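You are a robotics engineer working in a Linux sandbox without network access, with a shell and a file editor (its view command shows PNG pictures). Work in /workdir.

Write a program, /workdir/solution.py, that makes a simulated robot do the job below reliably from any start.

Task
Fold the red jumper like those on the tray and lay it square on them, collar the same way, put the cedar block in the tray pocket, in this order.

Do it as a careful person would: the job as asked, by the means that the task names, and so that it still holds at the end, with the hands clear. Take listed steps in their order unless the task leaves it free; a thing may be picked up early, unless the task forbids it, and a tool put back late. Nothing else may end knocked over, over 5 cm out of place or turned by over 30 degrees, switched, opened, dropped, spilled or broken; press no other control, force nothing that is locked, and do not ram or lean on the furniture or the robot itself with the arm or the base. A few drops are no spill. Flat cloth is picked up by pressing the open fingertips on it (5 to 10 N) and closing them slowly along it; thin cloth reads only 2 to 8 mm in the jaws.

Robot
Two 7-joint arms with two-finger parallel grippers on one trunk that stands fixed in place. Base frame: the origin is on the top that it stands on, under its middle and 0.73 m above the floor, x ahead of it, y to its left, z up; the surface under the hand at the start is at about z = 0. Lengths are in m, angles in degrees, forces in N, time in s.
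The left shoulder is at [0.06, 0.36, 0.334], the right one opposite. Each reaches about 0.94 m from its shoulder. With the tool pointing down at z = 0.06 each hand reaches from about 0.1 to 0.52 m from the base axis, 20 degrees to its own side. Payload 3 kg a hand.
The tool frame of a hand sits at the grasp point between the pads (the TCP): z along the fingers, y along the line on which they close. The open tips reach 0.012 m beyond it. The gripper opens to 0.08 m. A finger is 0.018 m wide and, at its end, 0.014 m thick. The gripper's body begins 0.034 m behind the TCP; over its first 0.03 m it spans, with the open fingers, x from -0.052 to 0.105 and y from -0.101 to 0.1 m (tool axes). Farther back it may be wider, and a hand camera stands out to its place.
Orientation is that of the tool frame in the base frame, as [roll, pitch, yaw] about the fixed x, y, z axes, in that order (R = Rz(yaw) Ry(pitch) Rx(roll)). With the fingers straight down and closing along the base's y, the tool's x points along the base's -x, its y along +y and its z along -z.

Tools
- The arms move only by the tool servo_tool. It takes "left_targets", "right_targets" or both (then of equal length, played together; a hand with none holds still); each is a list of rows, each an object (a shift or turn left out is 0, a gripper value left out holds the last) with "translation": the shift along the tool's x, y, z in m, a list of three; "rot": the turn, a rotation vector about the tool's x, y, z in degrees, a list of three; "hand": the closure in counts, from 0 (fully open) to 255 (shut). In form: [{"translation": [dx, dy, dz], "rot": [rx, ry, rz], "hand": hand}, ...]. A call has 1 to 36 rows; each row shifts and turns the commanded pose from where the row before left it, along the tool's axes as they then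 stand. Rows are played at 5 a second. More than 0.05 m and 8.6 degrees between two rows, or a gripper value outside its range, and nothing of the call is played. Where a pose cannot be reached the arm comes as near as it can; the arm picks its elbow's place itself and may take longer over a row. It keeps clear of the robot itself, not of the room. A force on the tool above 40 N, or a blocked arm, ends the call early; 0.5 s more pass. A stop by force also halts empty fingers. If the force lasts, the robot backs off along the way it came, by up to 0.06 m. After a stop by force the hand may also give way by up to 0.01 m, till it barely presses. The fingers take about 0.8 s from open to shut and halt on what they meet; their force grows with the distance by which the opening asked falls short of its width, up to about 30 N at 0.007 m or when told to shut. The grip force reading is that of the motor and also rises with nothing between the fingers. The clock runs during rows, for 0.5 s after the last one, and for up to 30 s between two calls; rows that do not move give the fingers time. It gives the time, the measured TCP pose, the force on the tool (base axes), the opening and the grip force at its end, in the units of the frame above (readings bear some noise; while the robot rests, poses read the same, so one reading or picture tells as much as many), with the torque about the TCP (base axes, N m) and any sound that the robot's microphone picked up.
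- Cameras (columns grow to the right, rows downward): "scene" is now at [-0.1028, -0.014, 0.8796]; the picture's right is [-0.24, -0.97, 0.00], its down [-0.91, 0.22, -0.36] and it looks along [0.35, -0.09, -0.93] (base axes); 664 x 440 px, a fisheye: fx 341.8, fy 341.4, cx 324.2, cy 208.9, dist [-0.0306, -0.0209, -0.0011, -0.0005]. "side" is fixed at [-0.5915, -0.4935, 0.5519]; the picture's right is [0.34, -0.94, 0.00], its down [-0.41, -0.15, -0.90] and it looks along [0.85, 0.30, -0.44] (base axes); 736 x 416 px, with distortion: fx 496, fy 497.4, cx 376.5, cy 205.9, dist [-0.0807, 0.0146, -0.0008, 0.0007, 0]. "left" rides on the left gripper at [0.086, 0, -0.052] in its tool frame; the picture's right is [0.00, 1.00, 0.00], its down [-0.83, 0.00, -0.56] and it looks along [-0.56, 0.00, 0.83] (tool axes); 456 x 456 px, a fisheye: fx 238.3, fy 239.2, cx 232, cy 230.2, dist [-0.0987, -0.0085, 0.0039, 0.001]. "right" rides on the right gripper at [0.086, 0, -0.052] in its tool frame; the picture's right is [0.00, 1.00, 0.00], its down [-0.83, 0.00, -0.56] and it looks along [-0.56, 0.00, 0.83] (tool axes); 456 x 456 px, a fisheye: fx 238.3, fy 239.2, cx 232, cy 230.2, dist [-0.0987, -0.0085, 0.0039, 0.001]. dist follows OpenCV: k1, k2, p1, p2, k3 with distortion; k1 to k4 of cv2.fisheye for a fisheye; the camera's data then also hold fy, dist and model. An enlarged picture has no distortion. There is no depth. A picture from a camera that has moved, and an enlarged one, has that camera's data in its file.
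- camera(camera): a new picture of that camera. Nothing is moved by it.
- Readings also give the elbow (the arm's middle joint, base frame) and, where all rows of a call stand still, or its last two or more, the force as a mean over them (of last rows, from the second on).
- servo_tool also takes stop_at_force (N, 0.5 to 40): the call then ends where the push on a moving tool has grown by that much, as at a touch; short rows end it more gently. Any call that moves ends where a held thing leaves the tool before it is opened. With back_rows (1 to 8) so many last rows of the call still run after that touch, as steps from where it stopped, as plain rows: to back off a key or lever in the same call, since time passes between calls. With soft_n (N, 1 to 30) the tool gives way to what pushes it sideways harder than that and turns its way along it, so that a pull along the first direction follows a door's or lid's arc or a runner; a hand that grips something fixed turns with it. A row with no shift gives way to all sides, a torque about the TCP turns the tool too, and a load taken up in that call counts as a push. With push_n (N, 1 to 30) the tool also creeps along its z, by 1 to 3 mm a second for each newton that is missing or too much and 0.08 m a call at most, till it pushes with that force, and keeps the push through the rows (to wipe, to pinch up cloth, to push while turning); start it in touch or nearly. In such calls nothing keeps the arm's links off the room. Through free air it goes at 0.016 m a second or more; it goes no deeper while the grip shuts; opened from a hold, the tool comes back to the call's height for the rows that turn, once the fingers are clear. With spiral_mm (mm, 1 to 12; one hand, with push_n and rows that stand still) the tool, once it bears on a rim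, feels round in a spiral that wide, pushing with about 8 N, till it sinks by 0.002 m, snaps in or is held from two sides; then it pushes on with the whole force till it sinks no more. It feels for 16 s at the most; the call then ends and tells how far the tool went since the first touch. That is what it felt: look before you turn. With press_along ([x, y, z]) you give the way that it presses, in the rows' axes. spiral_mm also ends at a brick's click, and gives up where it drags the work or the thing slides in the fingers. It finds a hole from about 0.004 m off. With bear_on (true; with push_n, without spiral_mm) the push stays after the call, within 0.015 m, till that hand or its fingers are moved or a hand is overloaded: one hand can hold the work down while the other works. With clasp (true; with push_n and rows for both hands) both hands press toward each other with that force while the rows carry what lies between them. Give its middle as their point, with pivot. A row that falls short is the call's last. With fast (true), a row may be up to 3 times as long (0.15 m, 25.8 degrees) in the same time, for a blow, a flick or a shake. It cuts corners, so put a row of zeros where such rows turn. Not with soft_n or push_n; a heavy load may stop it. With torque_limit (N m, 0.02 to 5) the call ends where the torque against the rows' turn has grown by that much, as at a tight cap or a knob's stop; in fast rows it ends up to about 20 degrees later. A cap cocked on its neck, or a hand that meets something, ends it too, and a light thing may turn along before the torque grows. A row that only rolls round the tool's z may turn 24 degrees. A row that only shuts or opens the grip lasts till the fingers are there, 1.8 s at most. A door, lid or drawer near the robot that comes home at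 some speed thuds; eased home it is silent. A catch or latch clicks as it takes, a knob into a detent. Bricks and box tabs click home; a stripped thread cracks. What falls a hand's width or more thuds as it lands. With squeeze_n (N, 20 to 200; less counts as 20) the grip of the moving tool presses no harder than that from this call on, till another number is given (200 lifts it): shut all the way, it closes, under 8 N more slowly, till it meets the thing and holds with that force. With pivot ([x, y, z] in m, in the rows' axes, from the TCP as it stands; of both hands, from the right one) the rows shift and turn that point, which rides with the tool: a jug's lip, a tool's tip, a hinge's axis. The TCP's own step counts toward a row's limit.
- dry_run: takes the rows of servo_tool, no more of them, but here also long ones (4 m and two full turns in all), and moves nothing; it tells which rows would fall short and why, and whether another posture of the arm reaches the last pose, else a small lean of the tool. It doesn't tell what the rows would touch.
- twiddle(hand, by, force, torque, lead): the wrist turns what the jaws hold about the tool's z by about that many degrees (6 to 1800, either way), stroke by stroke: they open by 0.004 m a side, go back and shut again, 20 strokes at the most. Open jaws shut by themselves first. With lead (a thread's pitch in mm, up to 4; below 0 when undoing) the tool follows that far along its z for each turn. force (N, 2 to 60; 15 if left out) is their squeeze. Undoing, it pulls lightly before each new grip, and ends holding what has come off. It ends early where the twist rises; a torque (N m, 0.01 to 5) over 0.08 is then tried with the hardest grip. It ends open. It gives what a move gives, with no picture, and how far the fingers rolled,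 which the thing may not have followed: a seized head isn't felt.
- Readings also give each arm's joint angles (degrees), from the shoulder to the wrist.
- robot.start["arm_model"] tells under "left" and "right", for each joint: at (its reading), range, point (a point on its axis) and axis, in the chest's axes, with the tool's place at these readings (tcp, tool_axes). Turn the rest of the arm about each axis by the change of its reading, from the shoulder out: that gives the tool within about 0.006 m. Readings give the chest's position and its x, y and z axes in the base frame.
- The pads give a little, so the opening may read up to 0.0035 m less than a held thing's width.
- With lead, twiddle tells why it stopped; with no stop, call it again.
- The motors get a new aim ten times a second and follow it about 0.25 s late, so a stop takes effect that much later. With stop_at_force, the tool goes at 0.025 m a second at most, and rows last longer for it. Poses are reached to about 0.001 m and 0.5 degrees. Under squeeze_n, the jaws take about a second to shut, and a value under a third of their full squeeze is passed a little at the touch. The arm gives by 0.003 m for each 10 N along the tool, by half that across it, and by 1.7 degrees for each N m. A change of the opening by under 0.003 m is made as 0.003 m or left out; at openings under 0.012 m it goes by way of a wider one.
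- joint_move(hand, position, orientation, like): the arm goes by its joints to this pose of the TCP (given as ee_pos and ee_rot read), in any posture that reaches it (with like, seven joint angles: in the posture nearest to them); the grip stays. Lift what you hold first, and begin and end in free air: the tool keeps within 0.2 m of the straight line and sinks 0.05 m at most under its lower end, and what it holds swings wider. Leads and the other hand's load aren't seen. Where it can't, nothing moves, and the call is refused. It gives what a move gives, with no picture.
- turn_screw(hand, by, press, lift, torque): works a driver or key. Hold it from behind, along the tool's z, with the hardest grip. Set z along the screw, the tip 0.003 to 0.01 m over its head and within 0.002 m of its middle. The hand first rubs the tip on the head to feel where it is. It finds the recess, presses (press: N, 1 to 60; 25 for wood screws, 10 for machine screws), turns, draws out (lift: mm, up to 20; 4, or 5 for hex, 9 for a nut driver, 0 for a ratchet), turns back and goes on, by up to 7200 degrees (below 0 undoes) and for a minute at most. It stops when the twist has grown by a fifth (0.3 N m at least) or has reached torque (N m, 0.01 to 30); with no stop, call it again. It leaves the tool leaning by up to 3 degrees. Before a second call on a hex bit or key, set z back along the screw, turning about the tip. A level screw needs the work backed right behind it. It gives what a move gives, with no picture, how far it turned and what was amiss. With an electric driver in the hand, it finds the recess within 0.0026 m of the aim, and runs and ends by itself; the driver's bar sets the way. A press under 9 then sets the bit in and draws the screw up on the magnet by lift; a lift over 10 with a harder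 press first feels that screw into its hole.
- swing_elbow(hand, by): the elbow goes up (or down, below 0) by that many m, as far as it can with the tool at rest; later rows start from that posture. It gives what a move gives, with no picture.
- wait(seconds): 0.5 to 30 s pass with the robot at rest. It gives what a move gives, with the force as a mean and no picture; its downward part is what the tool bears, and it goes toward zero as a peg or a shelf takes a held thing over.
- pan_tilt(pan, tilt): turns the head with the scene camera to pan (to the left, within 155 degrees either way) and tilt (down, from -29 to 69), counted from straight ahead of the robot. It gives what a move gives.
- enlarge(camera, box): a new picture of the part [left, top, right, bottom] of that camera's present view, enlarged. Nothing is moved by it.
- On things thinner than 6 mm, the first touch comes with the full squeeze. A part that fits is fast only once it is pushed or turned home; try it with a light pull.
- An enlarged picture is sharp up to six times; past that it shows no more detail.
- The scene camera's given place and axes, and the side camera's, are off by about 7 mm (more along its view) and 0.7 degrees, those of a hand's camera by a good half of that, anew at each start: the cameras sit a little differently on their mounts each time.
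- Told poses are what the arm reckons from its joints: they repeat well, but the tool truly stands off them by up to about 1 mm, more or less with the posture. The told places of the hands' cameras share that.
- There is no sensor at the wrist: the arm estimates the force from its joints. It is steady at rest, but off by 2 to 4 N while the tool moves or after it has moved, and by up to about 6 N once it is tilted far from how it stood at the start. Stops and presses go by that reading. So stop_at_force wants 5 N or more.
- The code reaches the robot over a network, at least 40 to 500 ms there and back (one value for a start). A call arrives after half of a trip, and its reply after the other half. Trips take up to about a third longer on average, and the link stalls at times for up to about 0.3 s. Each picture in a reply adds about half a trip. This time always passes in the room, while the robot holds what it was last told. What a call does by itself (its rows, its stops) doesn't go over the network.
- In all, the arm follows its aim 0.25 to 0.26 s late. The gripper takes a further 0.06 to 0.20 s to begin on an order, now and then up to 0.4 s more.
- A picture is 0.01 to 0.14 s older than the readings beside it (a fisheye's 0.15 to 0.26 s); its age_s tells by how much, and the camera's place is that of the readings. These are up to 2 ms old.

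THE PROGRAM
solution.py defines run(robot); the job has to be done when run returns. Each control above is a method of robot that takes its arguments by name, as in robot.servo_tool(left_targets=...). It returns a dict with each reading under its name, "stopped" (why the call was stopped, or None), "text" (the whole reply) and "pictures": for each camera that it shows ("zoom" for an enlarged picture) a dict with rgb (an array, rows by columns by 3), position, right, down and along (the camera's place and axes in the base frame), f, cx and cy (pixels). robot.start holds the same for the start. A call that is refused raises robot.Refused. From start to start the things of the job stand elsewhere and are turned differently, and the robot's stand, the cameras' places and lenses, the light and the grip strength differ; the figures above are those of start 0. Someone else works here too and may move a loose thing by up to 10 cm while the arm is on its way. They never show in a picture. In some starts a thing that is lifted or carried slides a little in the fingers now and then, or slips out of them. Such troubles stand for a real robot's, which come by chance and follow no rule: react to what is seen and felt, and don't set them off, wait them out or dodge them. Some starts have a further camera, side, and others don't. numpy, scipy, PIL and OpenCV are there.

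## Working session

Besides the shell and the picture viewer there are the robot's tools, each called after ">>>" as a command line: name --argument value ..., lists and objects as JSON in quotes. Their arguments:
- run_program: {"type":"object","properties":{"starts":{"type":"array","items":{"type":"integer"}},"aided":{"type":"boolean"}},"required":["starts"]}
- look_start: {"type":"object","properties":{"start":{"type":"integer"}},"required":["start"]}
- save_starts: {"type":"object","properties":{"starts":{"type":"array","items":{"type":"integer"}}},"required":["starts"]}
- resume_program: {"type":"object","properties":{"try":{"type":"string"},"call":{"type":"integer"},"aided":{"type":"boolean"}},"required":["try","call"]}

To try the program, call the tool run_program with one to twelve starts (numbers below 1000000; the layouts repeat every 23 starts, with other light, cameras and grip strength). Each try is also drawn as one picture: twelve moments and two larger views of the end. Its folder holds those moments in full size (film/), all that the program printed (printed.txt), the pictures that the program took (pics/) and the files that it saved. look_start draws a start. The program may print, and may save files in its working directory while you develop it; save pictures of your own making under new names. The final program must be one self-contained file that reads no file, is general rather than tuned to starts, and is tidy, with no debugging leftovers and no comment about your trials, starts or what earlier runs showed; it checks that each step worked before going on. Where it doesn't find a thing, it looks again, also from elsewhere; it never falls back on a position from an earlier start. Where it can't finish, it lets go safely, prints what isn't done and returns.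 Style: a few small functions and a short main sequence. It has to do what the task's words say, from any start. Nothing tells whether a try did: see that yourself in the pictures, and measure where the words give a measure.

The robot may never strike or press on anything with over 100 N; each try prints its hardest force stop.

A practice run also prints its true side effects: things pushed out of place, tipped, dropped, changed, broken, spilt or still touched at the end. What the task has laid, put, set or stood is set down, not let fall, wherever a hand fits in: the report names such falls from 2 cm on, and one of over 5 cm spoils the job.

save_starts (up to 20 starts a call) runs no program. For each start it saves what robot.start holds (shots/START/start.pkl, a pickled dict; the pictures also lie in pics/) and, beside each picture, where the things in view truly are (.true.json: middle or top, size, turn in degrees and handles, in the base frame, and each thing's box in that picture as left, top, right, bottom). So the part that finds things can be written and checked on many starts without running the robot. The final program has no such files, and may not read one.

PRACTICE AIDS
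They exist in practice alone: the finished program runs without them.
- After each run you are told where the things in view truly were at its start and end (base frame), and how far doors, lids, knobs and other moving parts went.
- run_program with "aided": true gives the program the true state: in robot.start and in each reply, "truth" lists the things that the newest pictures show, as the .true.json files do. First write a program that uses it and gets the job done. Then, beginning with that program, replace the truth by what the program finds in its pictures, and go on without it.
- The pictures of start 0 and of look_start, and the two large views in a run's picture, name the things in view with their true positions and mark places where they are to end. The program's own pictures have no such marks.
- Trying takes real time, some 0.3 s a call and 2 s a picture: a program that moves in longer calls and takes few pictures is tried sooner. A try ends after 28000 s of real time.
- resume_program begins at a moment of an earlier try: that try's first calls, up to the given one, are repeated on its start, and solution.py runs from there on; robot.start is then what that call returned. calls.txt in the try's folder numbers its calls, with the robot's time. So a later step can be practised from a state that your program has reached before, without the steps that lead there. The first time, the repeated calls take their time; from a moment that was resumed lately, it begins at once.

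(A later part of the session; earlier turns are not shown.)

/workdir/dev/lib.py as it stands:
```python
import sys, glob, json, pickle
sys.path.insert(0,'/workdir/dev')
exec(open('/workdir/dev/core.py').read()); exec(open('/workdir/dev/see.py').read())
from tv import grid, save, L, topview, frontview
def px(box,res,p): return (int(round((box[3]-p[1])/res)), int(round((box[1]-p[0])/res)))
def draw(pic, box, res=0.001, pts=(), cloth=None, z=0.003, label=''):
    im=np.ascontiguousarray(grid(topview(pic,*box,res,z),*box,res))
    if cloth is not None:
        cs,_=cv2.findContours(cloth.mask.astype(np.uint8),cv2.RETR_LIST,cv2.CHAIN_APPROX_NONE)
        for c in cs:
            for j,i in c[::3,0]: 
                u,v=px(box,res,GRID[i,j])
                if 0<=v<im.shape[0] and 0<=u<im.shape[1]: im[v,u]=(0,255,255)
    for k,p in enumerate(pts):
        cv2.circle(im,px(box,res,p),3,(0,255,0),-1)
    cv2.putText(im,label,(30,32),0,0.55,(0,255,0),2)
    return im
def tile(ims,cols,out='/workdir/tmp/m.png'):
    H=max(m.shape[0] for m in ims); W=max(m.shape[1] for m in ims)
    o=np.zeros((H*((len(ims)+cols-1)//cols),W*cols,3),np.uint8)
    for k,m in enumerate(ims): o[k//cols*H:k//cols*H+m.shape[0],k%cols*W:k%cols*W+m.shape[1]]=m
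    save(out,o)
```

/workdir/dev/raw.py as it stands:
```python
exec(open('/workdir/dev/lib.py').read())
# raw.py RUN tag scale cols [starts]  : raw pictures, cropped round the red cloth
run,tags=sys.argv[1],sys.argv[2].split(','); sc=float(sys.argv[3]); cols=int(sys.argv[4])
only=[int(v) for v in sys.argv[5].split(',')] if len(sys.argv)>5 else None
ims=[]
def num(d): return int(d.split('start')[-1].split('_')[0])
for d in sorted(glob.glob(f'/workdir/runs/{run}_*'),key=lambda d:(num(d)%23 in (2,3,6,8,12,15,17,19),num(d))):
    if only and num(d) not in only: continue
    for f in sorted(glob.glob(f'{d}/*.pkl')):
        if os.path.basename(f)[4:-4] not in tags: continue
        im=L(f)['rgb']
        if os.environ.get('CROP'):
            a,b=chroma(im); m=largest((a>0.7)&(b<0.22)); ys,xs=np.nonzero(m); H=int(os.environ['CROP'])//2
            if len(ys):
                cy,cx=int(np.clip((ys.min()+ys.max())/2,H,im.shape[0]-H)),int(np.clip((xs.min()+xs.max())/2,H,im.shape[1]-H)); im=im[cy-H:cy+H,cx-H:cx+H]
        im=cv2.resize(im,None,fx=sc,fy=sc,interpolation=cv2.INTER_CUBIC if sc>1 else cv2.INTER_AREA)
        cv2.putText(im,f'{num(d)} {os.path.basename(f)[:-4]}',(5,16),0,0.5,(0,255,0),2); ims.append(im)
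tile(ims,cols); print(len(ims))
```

View /workdir/tmp/m1.png

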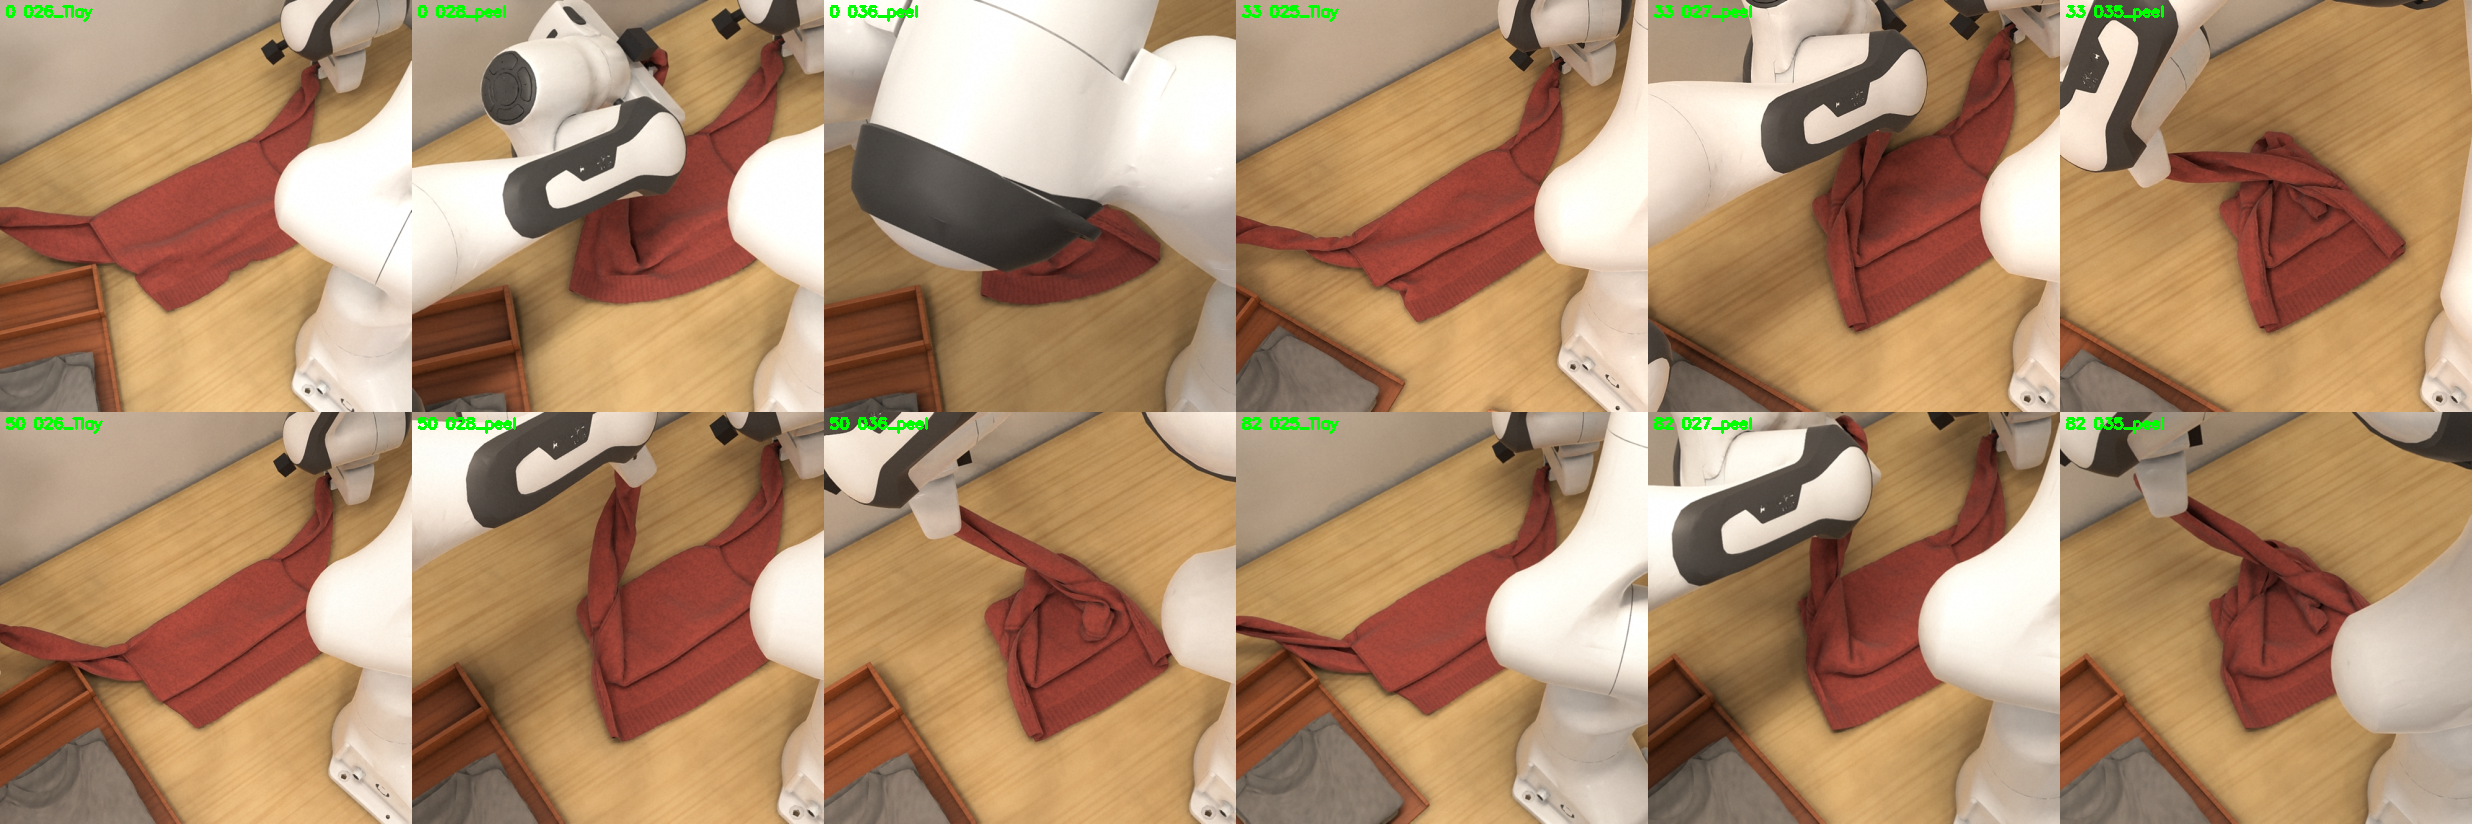

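View /workdir/tmp/m.png

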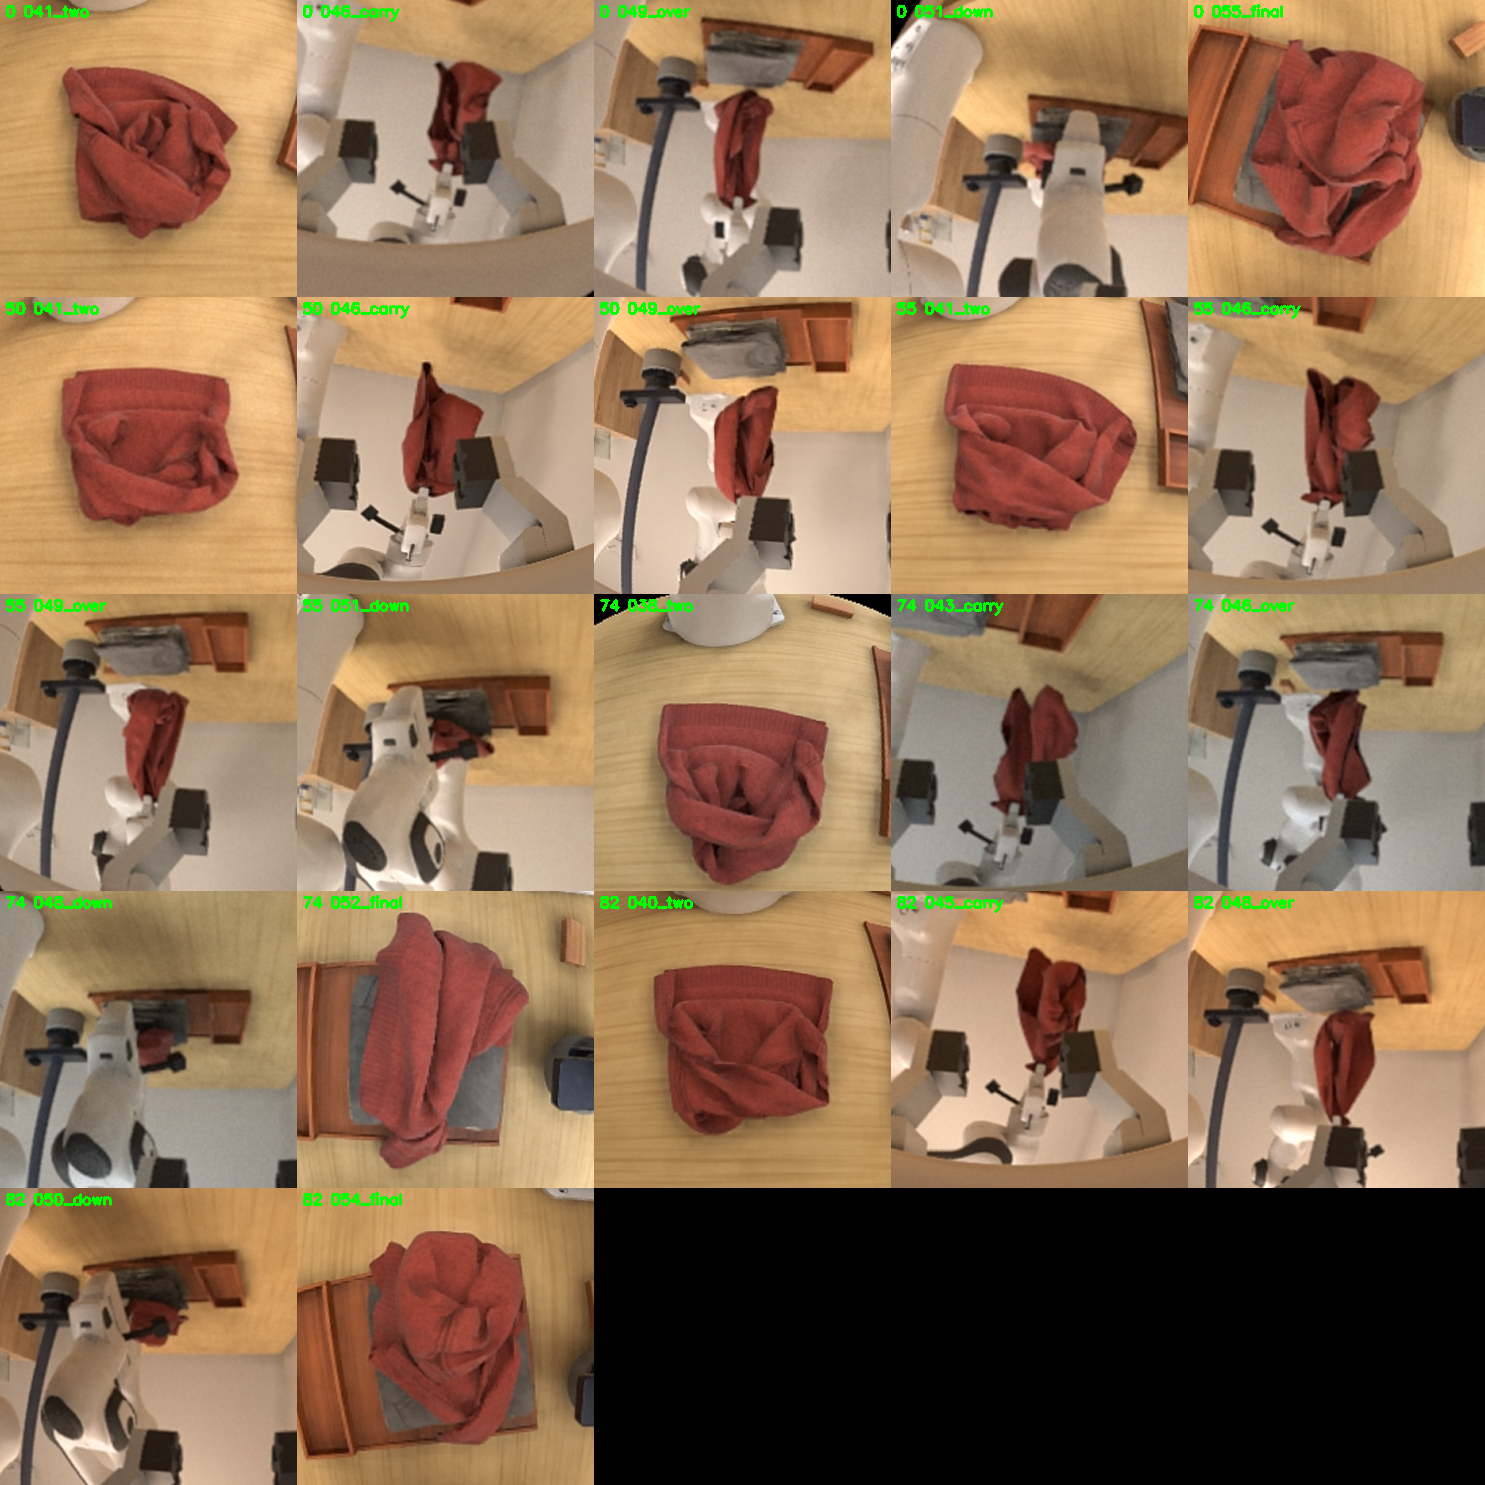

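```bash
cd /workdir; nproc; for s in 0 24 50 74 7 33 55 82 2 31 52 81; do echo == $s; grep -A1 -E "stopped" runs/013_start$s/log.txt | grep -v Trouble | cut -c1-200; grep -A9 package runs/013_start$s/log.txt | grep -E "near" | sed -n 3,4p | cut -c1-90; grep -B7 "yc xf" runs/013_start$s/log.txt | grep " T "; done; grep -n -i -E "stop" runs/013_start0/calls.txt | head -5
```

```text
2
== 0
[20] servo_tool real 14 sim 39.4 stopped in row 4 (left hand): the force on the tool passed its limit at 40 N (the readings are from after the  
    far [0.419 0.226 0.013] [106.   0.   0.] F [0.7, -0.8, -0.8] w 0.025 q [57, 51, 2, 91, -3, 38, -46]
    near [0.345 0.233 0.019] [ 0. -4.  0.] F [-0.1, -1.2, 6.2] w 0.006 q [-2, 17, 14, 164,
    near [0.385 0.313 0.318] [0. 0. 0.] F [-1.5, 0.2, -2.1] w 0.006 q [-20, -44, 26, 156, 
    T [[0.227, 0.027, 0.392], [0.208, 0.668, 0.399], [0.235, 0.473, 0.198], [0.241, 0.15, 0.236]] [0.235, 0.306, 0.163] 0.2 0.418
    T [[0.482, 0.038, 0.103], [0.464, 0.659, 0.035], [0.341, 0.467, 0.001], [0.373, 0.155, 0.004]] [0.318, 0.311, 0.002] 0.56 0.128
== 24
[8] servo_tool real 27 sim 16.0 stopped in row 4 (right hand): the force on the tool passed its limit at 40 N (the readings are from after the 
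    near [0.257 0.744 0.012] [-23.   0.   0.] F [-0.3, 0.6, 2.3] w 0.023 q [-63, 24, 0, 147, -1, 8, -86]
--
== 50
[8] servo_tool real 23 sim 14.7 stopped in row 5 (right hand): the force on the tool passed its limit at 40 N (the readings are from after the 
    near [0.287 0.682 0.013] [3. 0. 0.] F [-2.0, 0.0, 0.6] w 0.0148 q [-54, 22, -1, 154, 2, 4, -53]
--
    near [0.335 0.189 0.025] [0. 0. 0.] F [-2.4, 2.0, 4.0] w 0.008 q [13, 17, 6, 162, -54,
    near [0.376 0.269 0.318] [0. 0. 0.] F [-1.7, -0.2, -1.9] w 0.0076 q [-11, -43, 26, 156
    T [[0.225, -0.03, 0.388], [0.216, 0.615, 0.392], [0.249, 0.426, 0.19], [0.245, 0.112, 0.221]] [0.249, 0.265, 0.144] 0.22 0.412
    T [[0.48, -0.02, 0.098], [0.469, 0.606, 0.025], [0.324, 0.42, 0.001], [0.35, 0.115, 0.003]] [0.32, 0.27, 0.002] 0.53 0.123
== 74
    near [0.355 0.249 0.018] [ 0. -2.  0.] F [-0.2, -1.1, 5.9] w 0.0071 q [-3, 18, 11, 162
    near [0.395 0.33  0.318] [0. 0. 0.] F [0.6, 0.0, -1.7] w 0.0068 q [-27, -43, 29, 155, 
    T [[0.214, 0.036, 0.391], [0.217, 0.675, 0.396], [0.247, 0.48, 0.198], [0.249, 0.159, 0.227]] [0.25, 0.316, 0.158] 0.24 0.414
    T [[0.468, 0.046, 0.103], [0.473, 0.666, 0.031], [0.347, 0.466, 0.001], [0.368, 0.171, 0.001]] [0.352, 0.323, 0.002] 0.47 0.123
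== 7
    near [0.373 0.193 0.016] [0. 0. 0.] F [0.5, 0.2, 6.0] w 0.0067 q [8, 20, 9, 157, -50, 
    near [0.414 0.273 0.319] [0. 0. 0.] F [0.5, -0.9, 0.1] w 0.0047 q [-18, -37, 30, 151, 
    T [[0.217, 0.036, 0.392], [0.214, 0.654, 0.391], [0.259, 0.459, 0.201], [0.249, 0.14, 0.24]] [0.261, 0.294, 0.163] 0.25 0.414
    T [[0.468, 0.045, 0.104], [0.468, 0.645, 0.025], [0.357, 0.456, 0.001], [0.394, 0.142, 0.007]] [0.33, 0.296, 0.002] 0.51 0.125
== 33
[8] servo_tool real 16 sim 14.8 stopped in row 4 (right hand): the force on the tool passed its limit at 40 N (the readings are from after the 
    near [0.218 0.637 0.013] [-23.   0.   0.] F [1.3, 0.5, -1.2] w 0.0384 q [-55, 19, 6, 163, 46, -2, -120]
--
[19] servo_tool real 24 sim 41.3 stopped in row 4 (left hand): the force on the tool passed its limit at 40 N (the readings are from after the  
    far [0.417 0.183 0.013] [105.   0.   0.] F [-1.3, -0.4, 1.1] w 0.0248 q [55, 46, 2, 101, -2, 33, -46]
--
    near [0.34  0.178 0.026] [0. 0. 0.] F [-0.5, 0.3, 6.0] w 0.0025 q [8, 17, 12, 160, -56
    near [0.38  0.257 0.319] [0. 0. 0.] F [-1.4, -0.2, -0.3] w 0.0023 q [-13, -43, 29, 155
    T [[0.221, -0.059, 0.388], [0.219, 0.611, 0.394], [0.239, 0.417, 0.193], [0.258, 0.116, 0.229]] [0.256, 0.261, 0.142] 0.24 0.414
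    T [[0.476, -0.052, 0.1], [0.473, 0.599, 0.028], [0.319, 0.411, 0.001], [0.358, 0.114, 0.001]] [0.325, 0.268, 0.002] 0.53 0.126
== 55
[8] servo_tool real 16 sim 13.9 stopped in row 4 (right hand): the force on the tool passed its limit at 40 N (the readings are from after the 
    near [0.235 0.753 0.012] [27.  0.  0.] F [-0.8, 2.1, 5.6] w 0.0249 q [-66, 24, 0, 147, 1, 8, -39]
--
    near [0.345 0.175 0.018] [0. 0. 0.] F [-0.9, -1.9, 5.5] w 0.0037 q [8, 20, 12, 158, -5
    near [0.386 0.256 0.319] [0. 0. 0.] F [-0.1, 1.1, -2.0] w 0.0037 q [-16, -42, 31, 154,
    T [[0.22, 0.009, 0.395], [0.218, 0.629, 0.393], [0.249, 0.43, 0.192], [0.249, 0.115, 0.226]] [0.255, 0.268, 0.151] 0.25 0.415
    T [[0.468, 0.019, 0.108], [0.471, 0.619, 0.028], [0.337, 0.42, 0.001], [0.362, 0.126, 0.011]] [0.331, 0.278, 0.002] 0.56 0.127
== 82
    near [0.333 0.264 0.02 ] [  0. -10.   0.] F [2.1, 0.9, 5.6] w 0.0076 q [-15, 16, 24, 1
    near [0.375 0.343 0.318] [0. 0. 0.] F [-0.4, -0.4, -1.2] w 0.0072 q [-23, -46, 25, 158
    T [[0.22, 0.017, 0.381], [0.213, 0.694, 0.394], [0.247, 0.512, 0.187], [0.245, 0.196, 0.216]] [0.247, 0.35, 0.141] 0.21 0.414
    T [[0.476, 0.026, 0.092], [0.469, 0.684, 0.03], [0.334, 0.499, 0.001], [0.347, 0.204, 0.001]] [0.324, 0.353, 0.002] 0.53 0.126
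== 2
[29] servo_tool real 18 sim 66.0 stopped in row 4 (left hand): the force on the tool passed its limit at 40 N (the readings are from after the  
    near [0.388 0.206 0.012] [-94.   0.   0.] F [-0.5, 0.3, -0.8] w 0.0255 q [26, 20, 0, 159, 3, 1, -70]
[30] servo_tool real 25 sim 67.4 stopped in row 1 (left hand): the force on the tool passed its limit at 40 N (the readings are from after the  
    near [0.388 0.206 0.012] [-94.   0.   0.] F [-0.5, 1.7, 0.8] w 0.003 q [26, 20, 0, 159, 3, 1, -70]
--
== 31
    near [0.318 0.185 0.017] [ 0. -4.  0.] F [-0.6, 2.4, 6.1] w 0.0058 q [10, 17, 13, 164,
    near [0.358 0.266 0.318] [0. 0. 0.] F [0.0, 0.3, -2.0] w 0.0057 q [-9, -47, 25, 159, 2
    T [[0.177, 0.613, 0.395], [0.184, -0.055, 0.38], [0.2, 0.107, 0.261], [0.209, 0.409, 0.186]] [0.212, 0.241, 0.159] 0.25 0.409
    T [[0.434, 0.605, 0.03], [0.439, -0.046, 0.09], [0.361, 0.114, 0.021], [0.28, 0.409, 0.001]] [0.267, 0.243, 0.007] 0.48 0.117
== 52
[40] servo_tool real 22 sim 96.3 stopped in row 4 (right hand): the force on the tool passed its limit at 40 N (the readings are from after the 
    far [0.403 0.166 0.012] [96.  0.  0.] F [-0.2, -0.3, 2.2] w 0.0254 q [66, 44, -9, 107, 12, 31, -48]
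--
[43] servo_tool real 27 sim 104.0 stopped in row 6 (left hand): the arm was blocked (forearm on something outside); the commanded pose is now th ['the left forearm leant on something, up to 38 N']
    near [0.242 0.604 0.4  ] [54.  0.  0.] F [-0.7, -0.2, -1.3] w 0.0049 q [-16, -54, -27, 148, -22, 83, 24]
--

== 81
    T [[0.229, 0.596, 0.396], [0.219, -0.059, 0.389], [0.224, 0.127, 0.193], [0.202, 0.451, 0.193]] [0.211, 0.289, 0.14] 0.22 0.415
    T [[0.482, 0.589, 0.029], [0.473, -0.049, 0.099], [0.327, 0.13, 0.003], [0.298, 0.448, 0.004]] [0.265, 0.285, 0.006] 0.6 0.122
```

```bash
cd /workdir; cat runs/011_start24/calls.txt | cut -c1-150 | sed -n 17,26p; grep -B6 -A6 "stopped" runs/013_start33/log.txt | cut -c1-150
```

```text
17 43.4 s servo_tool
18 43.7 s camera
19 48.0 s servo_tool
20 49.6 s servo_tool
21 51.3 s servo_tool
22 54.5 s joint_move
23 54.9 s camera
24 57.6 s joint_move
25 59.2 s servo_tool
26 70.7 s servo_tool
    T [[0.058, 0.552, 0.003], [0.228, 0.642, 0.003], [0.143, 0.661, 0.035], [0.078, 0.59, 0.001]] [0.17, 0.572, 0.004] 0.19 0.07
edges 0.624 0.864
[6] joint_move real 3 sim 11.3  
    near [0.217 0.637 0.117] [-23.  -3.  -6.] F [-0.2, 0.7, 0.6] w 0.08 q [-32, -10, -31, 166, -11, 29, -77]
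[7] servo_tool real 7 sim 12.9  
    near [0.217 0.637 0.017] [-23.   0.   0.] F [-0.4, 2.4, -0.1] w 0.05 q [-53, 18, 4, 163, 46, -2, -119]
[8] servo_tool real 16 sim 14.8 stopped in row 4 (right hand): the force on the tool passed its limit at 40 N (the readings are from after the 
    near [0.218 0.637 0.013] [-23.   0.   0.] F [1.3, 0.5, -1.2] w 0.0384 q [-55, 19, 6, 163, 46, -2, -120]
[9] servo_tool real 12 sim 16.4  
    near [0.218 0.637 0.013] [-23.   0.   0.] F [0.5, 1.3, 0.3] w 0.0027 q [-55, 19, 6, 163, 47, -2, -120]
[10] servo_tool real 123 sim 24.3  
    near [0.439 0.17  0.77 ] [90. 10. -5.] F [-1.4, 1.4, -0.1] w 0.0027 q [-31, -12, 44, 60, 12, 117, 109]
    T [[0.433, 0.154, 0.015], [0.44, 0.175, 0.763], [0.488, 0.176, 0.51], [0.428, 0.108, 0.222]] [0.498, 0.149, 0.352] 0.09 0.782
--
    far [0.42  0.212 0.241] [90. -0. -5.] F [-0.2, 1.2, 0.4] w 0.08 q [65, 30, -8, 89, 1, 65, -33]
cuff [0.418 0.182] [-0.256  0.967]
[17] joint_move real 22 sim 37.7  
    far [0.418 0.183 0.118] [105.   0.   0.] F [-1.6, -0.7, -0.9] w 0.08 q [55, 33, 2, 104, -2, 42, -48]
[18] servo_tool real 20 sim 39.4  
    far [0.417 0.182 0.017] [105.   0.   0.] F [-1.7, -0.2, 0.9] w 0.05 q [55, 45, 2, 102, -2, 34, -46]
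[19] servo_tool real 24 sim 41.3 stopped in row 4 (left hand): the force on the tool passed its limit at 40 N (the readings are from after the  
    far [0.417 0.183 0.013] [105.   0.   0.] F [-1.3, -0.4, 1.1] w 0.0248 q [55, 46, 2, 101, -2, 33, -46]
[20] servo_tool real 35 sim 43.4  
    far [0.417 0.183 0.013] [105.   0.   0.] F [-1.1, -0.3, 1.0] w 0.0044 q [55, 46, 2, 101, -2, 33, -46]
[21] servo_tool real 58 sim 46.9  
    near [0.42  0.605 0.42 ] [90.  0.  0.] F [-0.4, -0.5, -0.9] w 0.0025 q [-41, -23, 6, 129, 2, 73, 54]
    far [ 0.42  -0.046  0.419] [90.  0. 25.] F [-0.3, -0.4, 0.0] w 0.0044 q [38, -23, -3, 135, 24, 56, -66]
--
    b.move({NEAR: [at(-0.09, wide, 0), at(-0.01, 0.145, 20), at(0.055, 0.085, 35), at(wide / 2 - 0.008, 0.035, 40)]}, speed=0.1); b.tr()
    ~~~~~~^^^^^^^^^^^^^^^^^^^^^^^^^^^^^^^^^^^^^^^^^^^^^^^^^^^^^^^^^^^^^^^^^^^^^^^^^^^^^^^^^^^^^^^^^^^^^^^^^^^^^^^^^^^^^^^^^^^^^^
  File "solution.py", line 238, in move
    self.check(self.play(rows), ways)
    ~~~~~~~~~~^^^^^^^^^^^^^^^^^^^^^^^
  File "solution.py", line 197, in check
    raise Trouble(reply["stopped"] or "a hand fell short")
<run_path>.Trouble: a hand fell short
```

```bash
cd /workdir; grep -B14 -A3 "REFUSED" runs/013_start24/log.txt | cut -c1-170; echo; grep -B8 -A3 "REFUSED" runs/013_start81/log.txt | cut -c1-170; echo;  grep -B5 -A3 "forearm" runs/013_start52/log.txt | cut -c1-170 | head -12; python3 dev/raw.py 013 end 0.8 2 24,52
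```

```text
[9] servo_tool real 85 sim 22.0  
    near [0.257 0.743 0.013] [-23.   0.   0.] F [-0.9, 0.2, 1.0] w 0.0043 q [-63, 24, 0, 147, -1, 8, -86]
[10] servo_tool real 112 sim 29.7  
    near [0.44  0.168 0.769] [90. 10. -5.] F [-1.0, -0.2, -0.7] w 0.0041 q [-68, -24, 55, 58, 32, 122, 98]
    T [[0.332, 0.113, 0.025], [0.441, 0.18, 0.759], [0.501, 0.17, 0.519], [0.454, 0.154, 0.227]] [0.512, 0.119, 0.365] 0.11 0.781
[11] joint_move real 34 sim 32.8  
    far [ 0.41 -0.14  0.36] [85.  0. 50.] F [-4.6, 2.0, -0.4] w 0.0799 q [63, -43, -42, 157, 28, 38, -80]
neck heading -43.559 yaw 123.559
[14] servo_tool real 39 sim 36.6  
    near [0.44  0.17  0.771] [124.  10.  -5.] F [-0.5, -0.2, 0.0] w 0.0041 q [-95, -40, 44, 55, 62, 136, 119]
    T [[0.392, 0.087, 0.023], [0.434, 0.178, 0.76], [0.511, 0.182, 0.523], [0.457, 0.183, 0.232]] [0.522, 0.131, 0.368] 0.1 0.783
[16] servo_tool real 62 sim 41.1  
    near [0.44  0.6   0.419] [124.   0.   0.] F [-0.3, -0.2, 0.9] w 0.0041 q [-111, -50, 58, 124, 40, 89, 57]
    T [[0.412, 0.102, 0.008], [0.433, 0.609, 0.411], [0.451, 0.594, 0.161], [0.445, 0.368, 0.001]] [0.462, 0.521, 0.015] 0.27 0.431
[17] joint_move REFUSED it found no way there; nothing moved
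[18] servo_tool real 53 sim 45.8  ['left hand out of reach, approached as far as the arm can: row 8 (row 8: the arm would meet the other arm; short by 0.008 m and 1.0 deg
    far [0.42  0.166 0.256] [90. -0. -5.] F [-0.4, 2.0, -1.1] w 0.0799 q [10, 28, 51, 105, -24, 58, -19]
TROUBLE ost recent call last):

    T [[0.482, 0.589, 0.029], [0.462, 0.334, 0.184], [0.336, 0.298, 0.022], [0.297, 0.448, 0.003]] [0.265, 0.286, 0.006] 0.47 0.205
[49] servo_tool real 45 sim 121.2  
    far [0.287 0.336 0.046] [20.  0. 15.] F [2.0, 1.1, 1.2] w 0.0044 q [80, 50, -10, 91, 26, 26, 33]
    T [[0.482, 0.589, 0.029], [0.272, 0.333, 0.039], [0.335, 0.3, 0.02], [0.298, 0.448, 0.003]] [0.265, 0.286, 0.006] 0.45 0.056
[50] servo_tool real 15 sim 122.5  
    far [0.287 0.336 0.046] [20.  0. 15.] F [2.0, 1.1, 1.7] w 0.0303 q [81, 50, -10, 91, 26, 26, 34]
[51] servo_tool real 22 sim 124.8  
    far [0.288 0.336 0.147] [20.  0. 15.] F [1.2, 2.4, -1.3] w 0.0303 q [58, 40, 15, 95, -8, 33, 55]
[52] joint_move REFUSED it found no way there; nothing moved
[53] servo_tool real 23 sim 127.4  ['right hand out of reach, approached as far as the arm can: row 8 (row 8: the arm would meet the other arm; short by 0.009 m and 4.0 d
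    far [0.321 0.283 0.249] [ 90.  -0. -10.] F [0.6, 1.7, 1.2] w 0.0303 q [50, 34, 23, 84, -15, 68, 4]
TROUBLE er exception occurred:

[41] servo_tool real 13 sim 97.8  
    far [0.403 0.166 0.012] [96.  0.  0.] F [0.5, 0.3, 0.6] w 0.0038 q [66, 44, -9, 107, 12, 31, -48]
[42] servo_tool real 40 sim 101.3  
    near [0.378 0.605 0.42 ] [54.  0.  0.] F [1.0, -0.1, -1.9] w 0.0049 q [-2, -33, -29, 134, -16, 77, 32]
    far [ 0.378 -0.046  0.419] [90.  0. 25.] F [-0.9, -1.5, 1.4] w 0.0038 q [56, -30, -16, 141, 13, 53, -55]
[43] servo_tool real 27 sim 104.0 stopped in row 6 (left hand): the arm was blocked (forearm on something outside); the commanded pose is now th ['the left forearm leant 
    near [0.242 0.604 0.4  ] [54.  0.  0.] F [-0.7, -0.2, -1.3] w 0.0049 q [-16, -54, -27, 148, -22, 83, 24]
    far [ 0.24  -0.045  0.402] [90.  0. 20.] F [0.1, 0.1, 0.3] w 0.0038 q [57, -47, -1, 155, 13, 55, -39]
TROUBLE  recent call last):
--
  File "solution.py", line 238, in move
    self.check(self.play(rows), ways)
4
```

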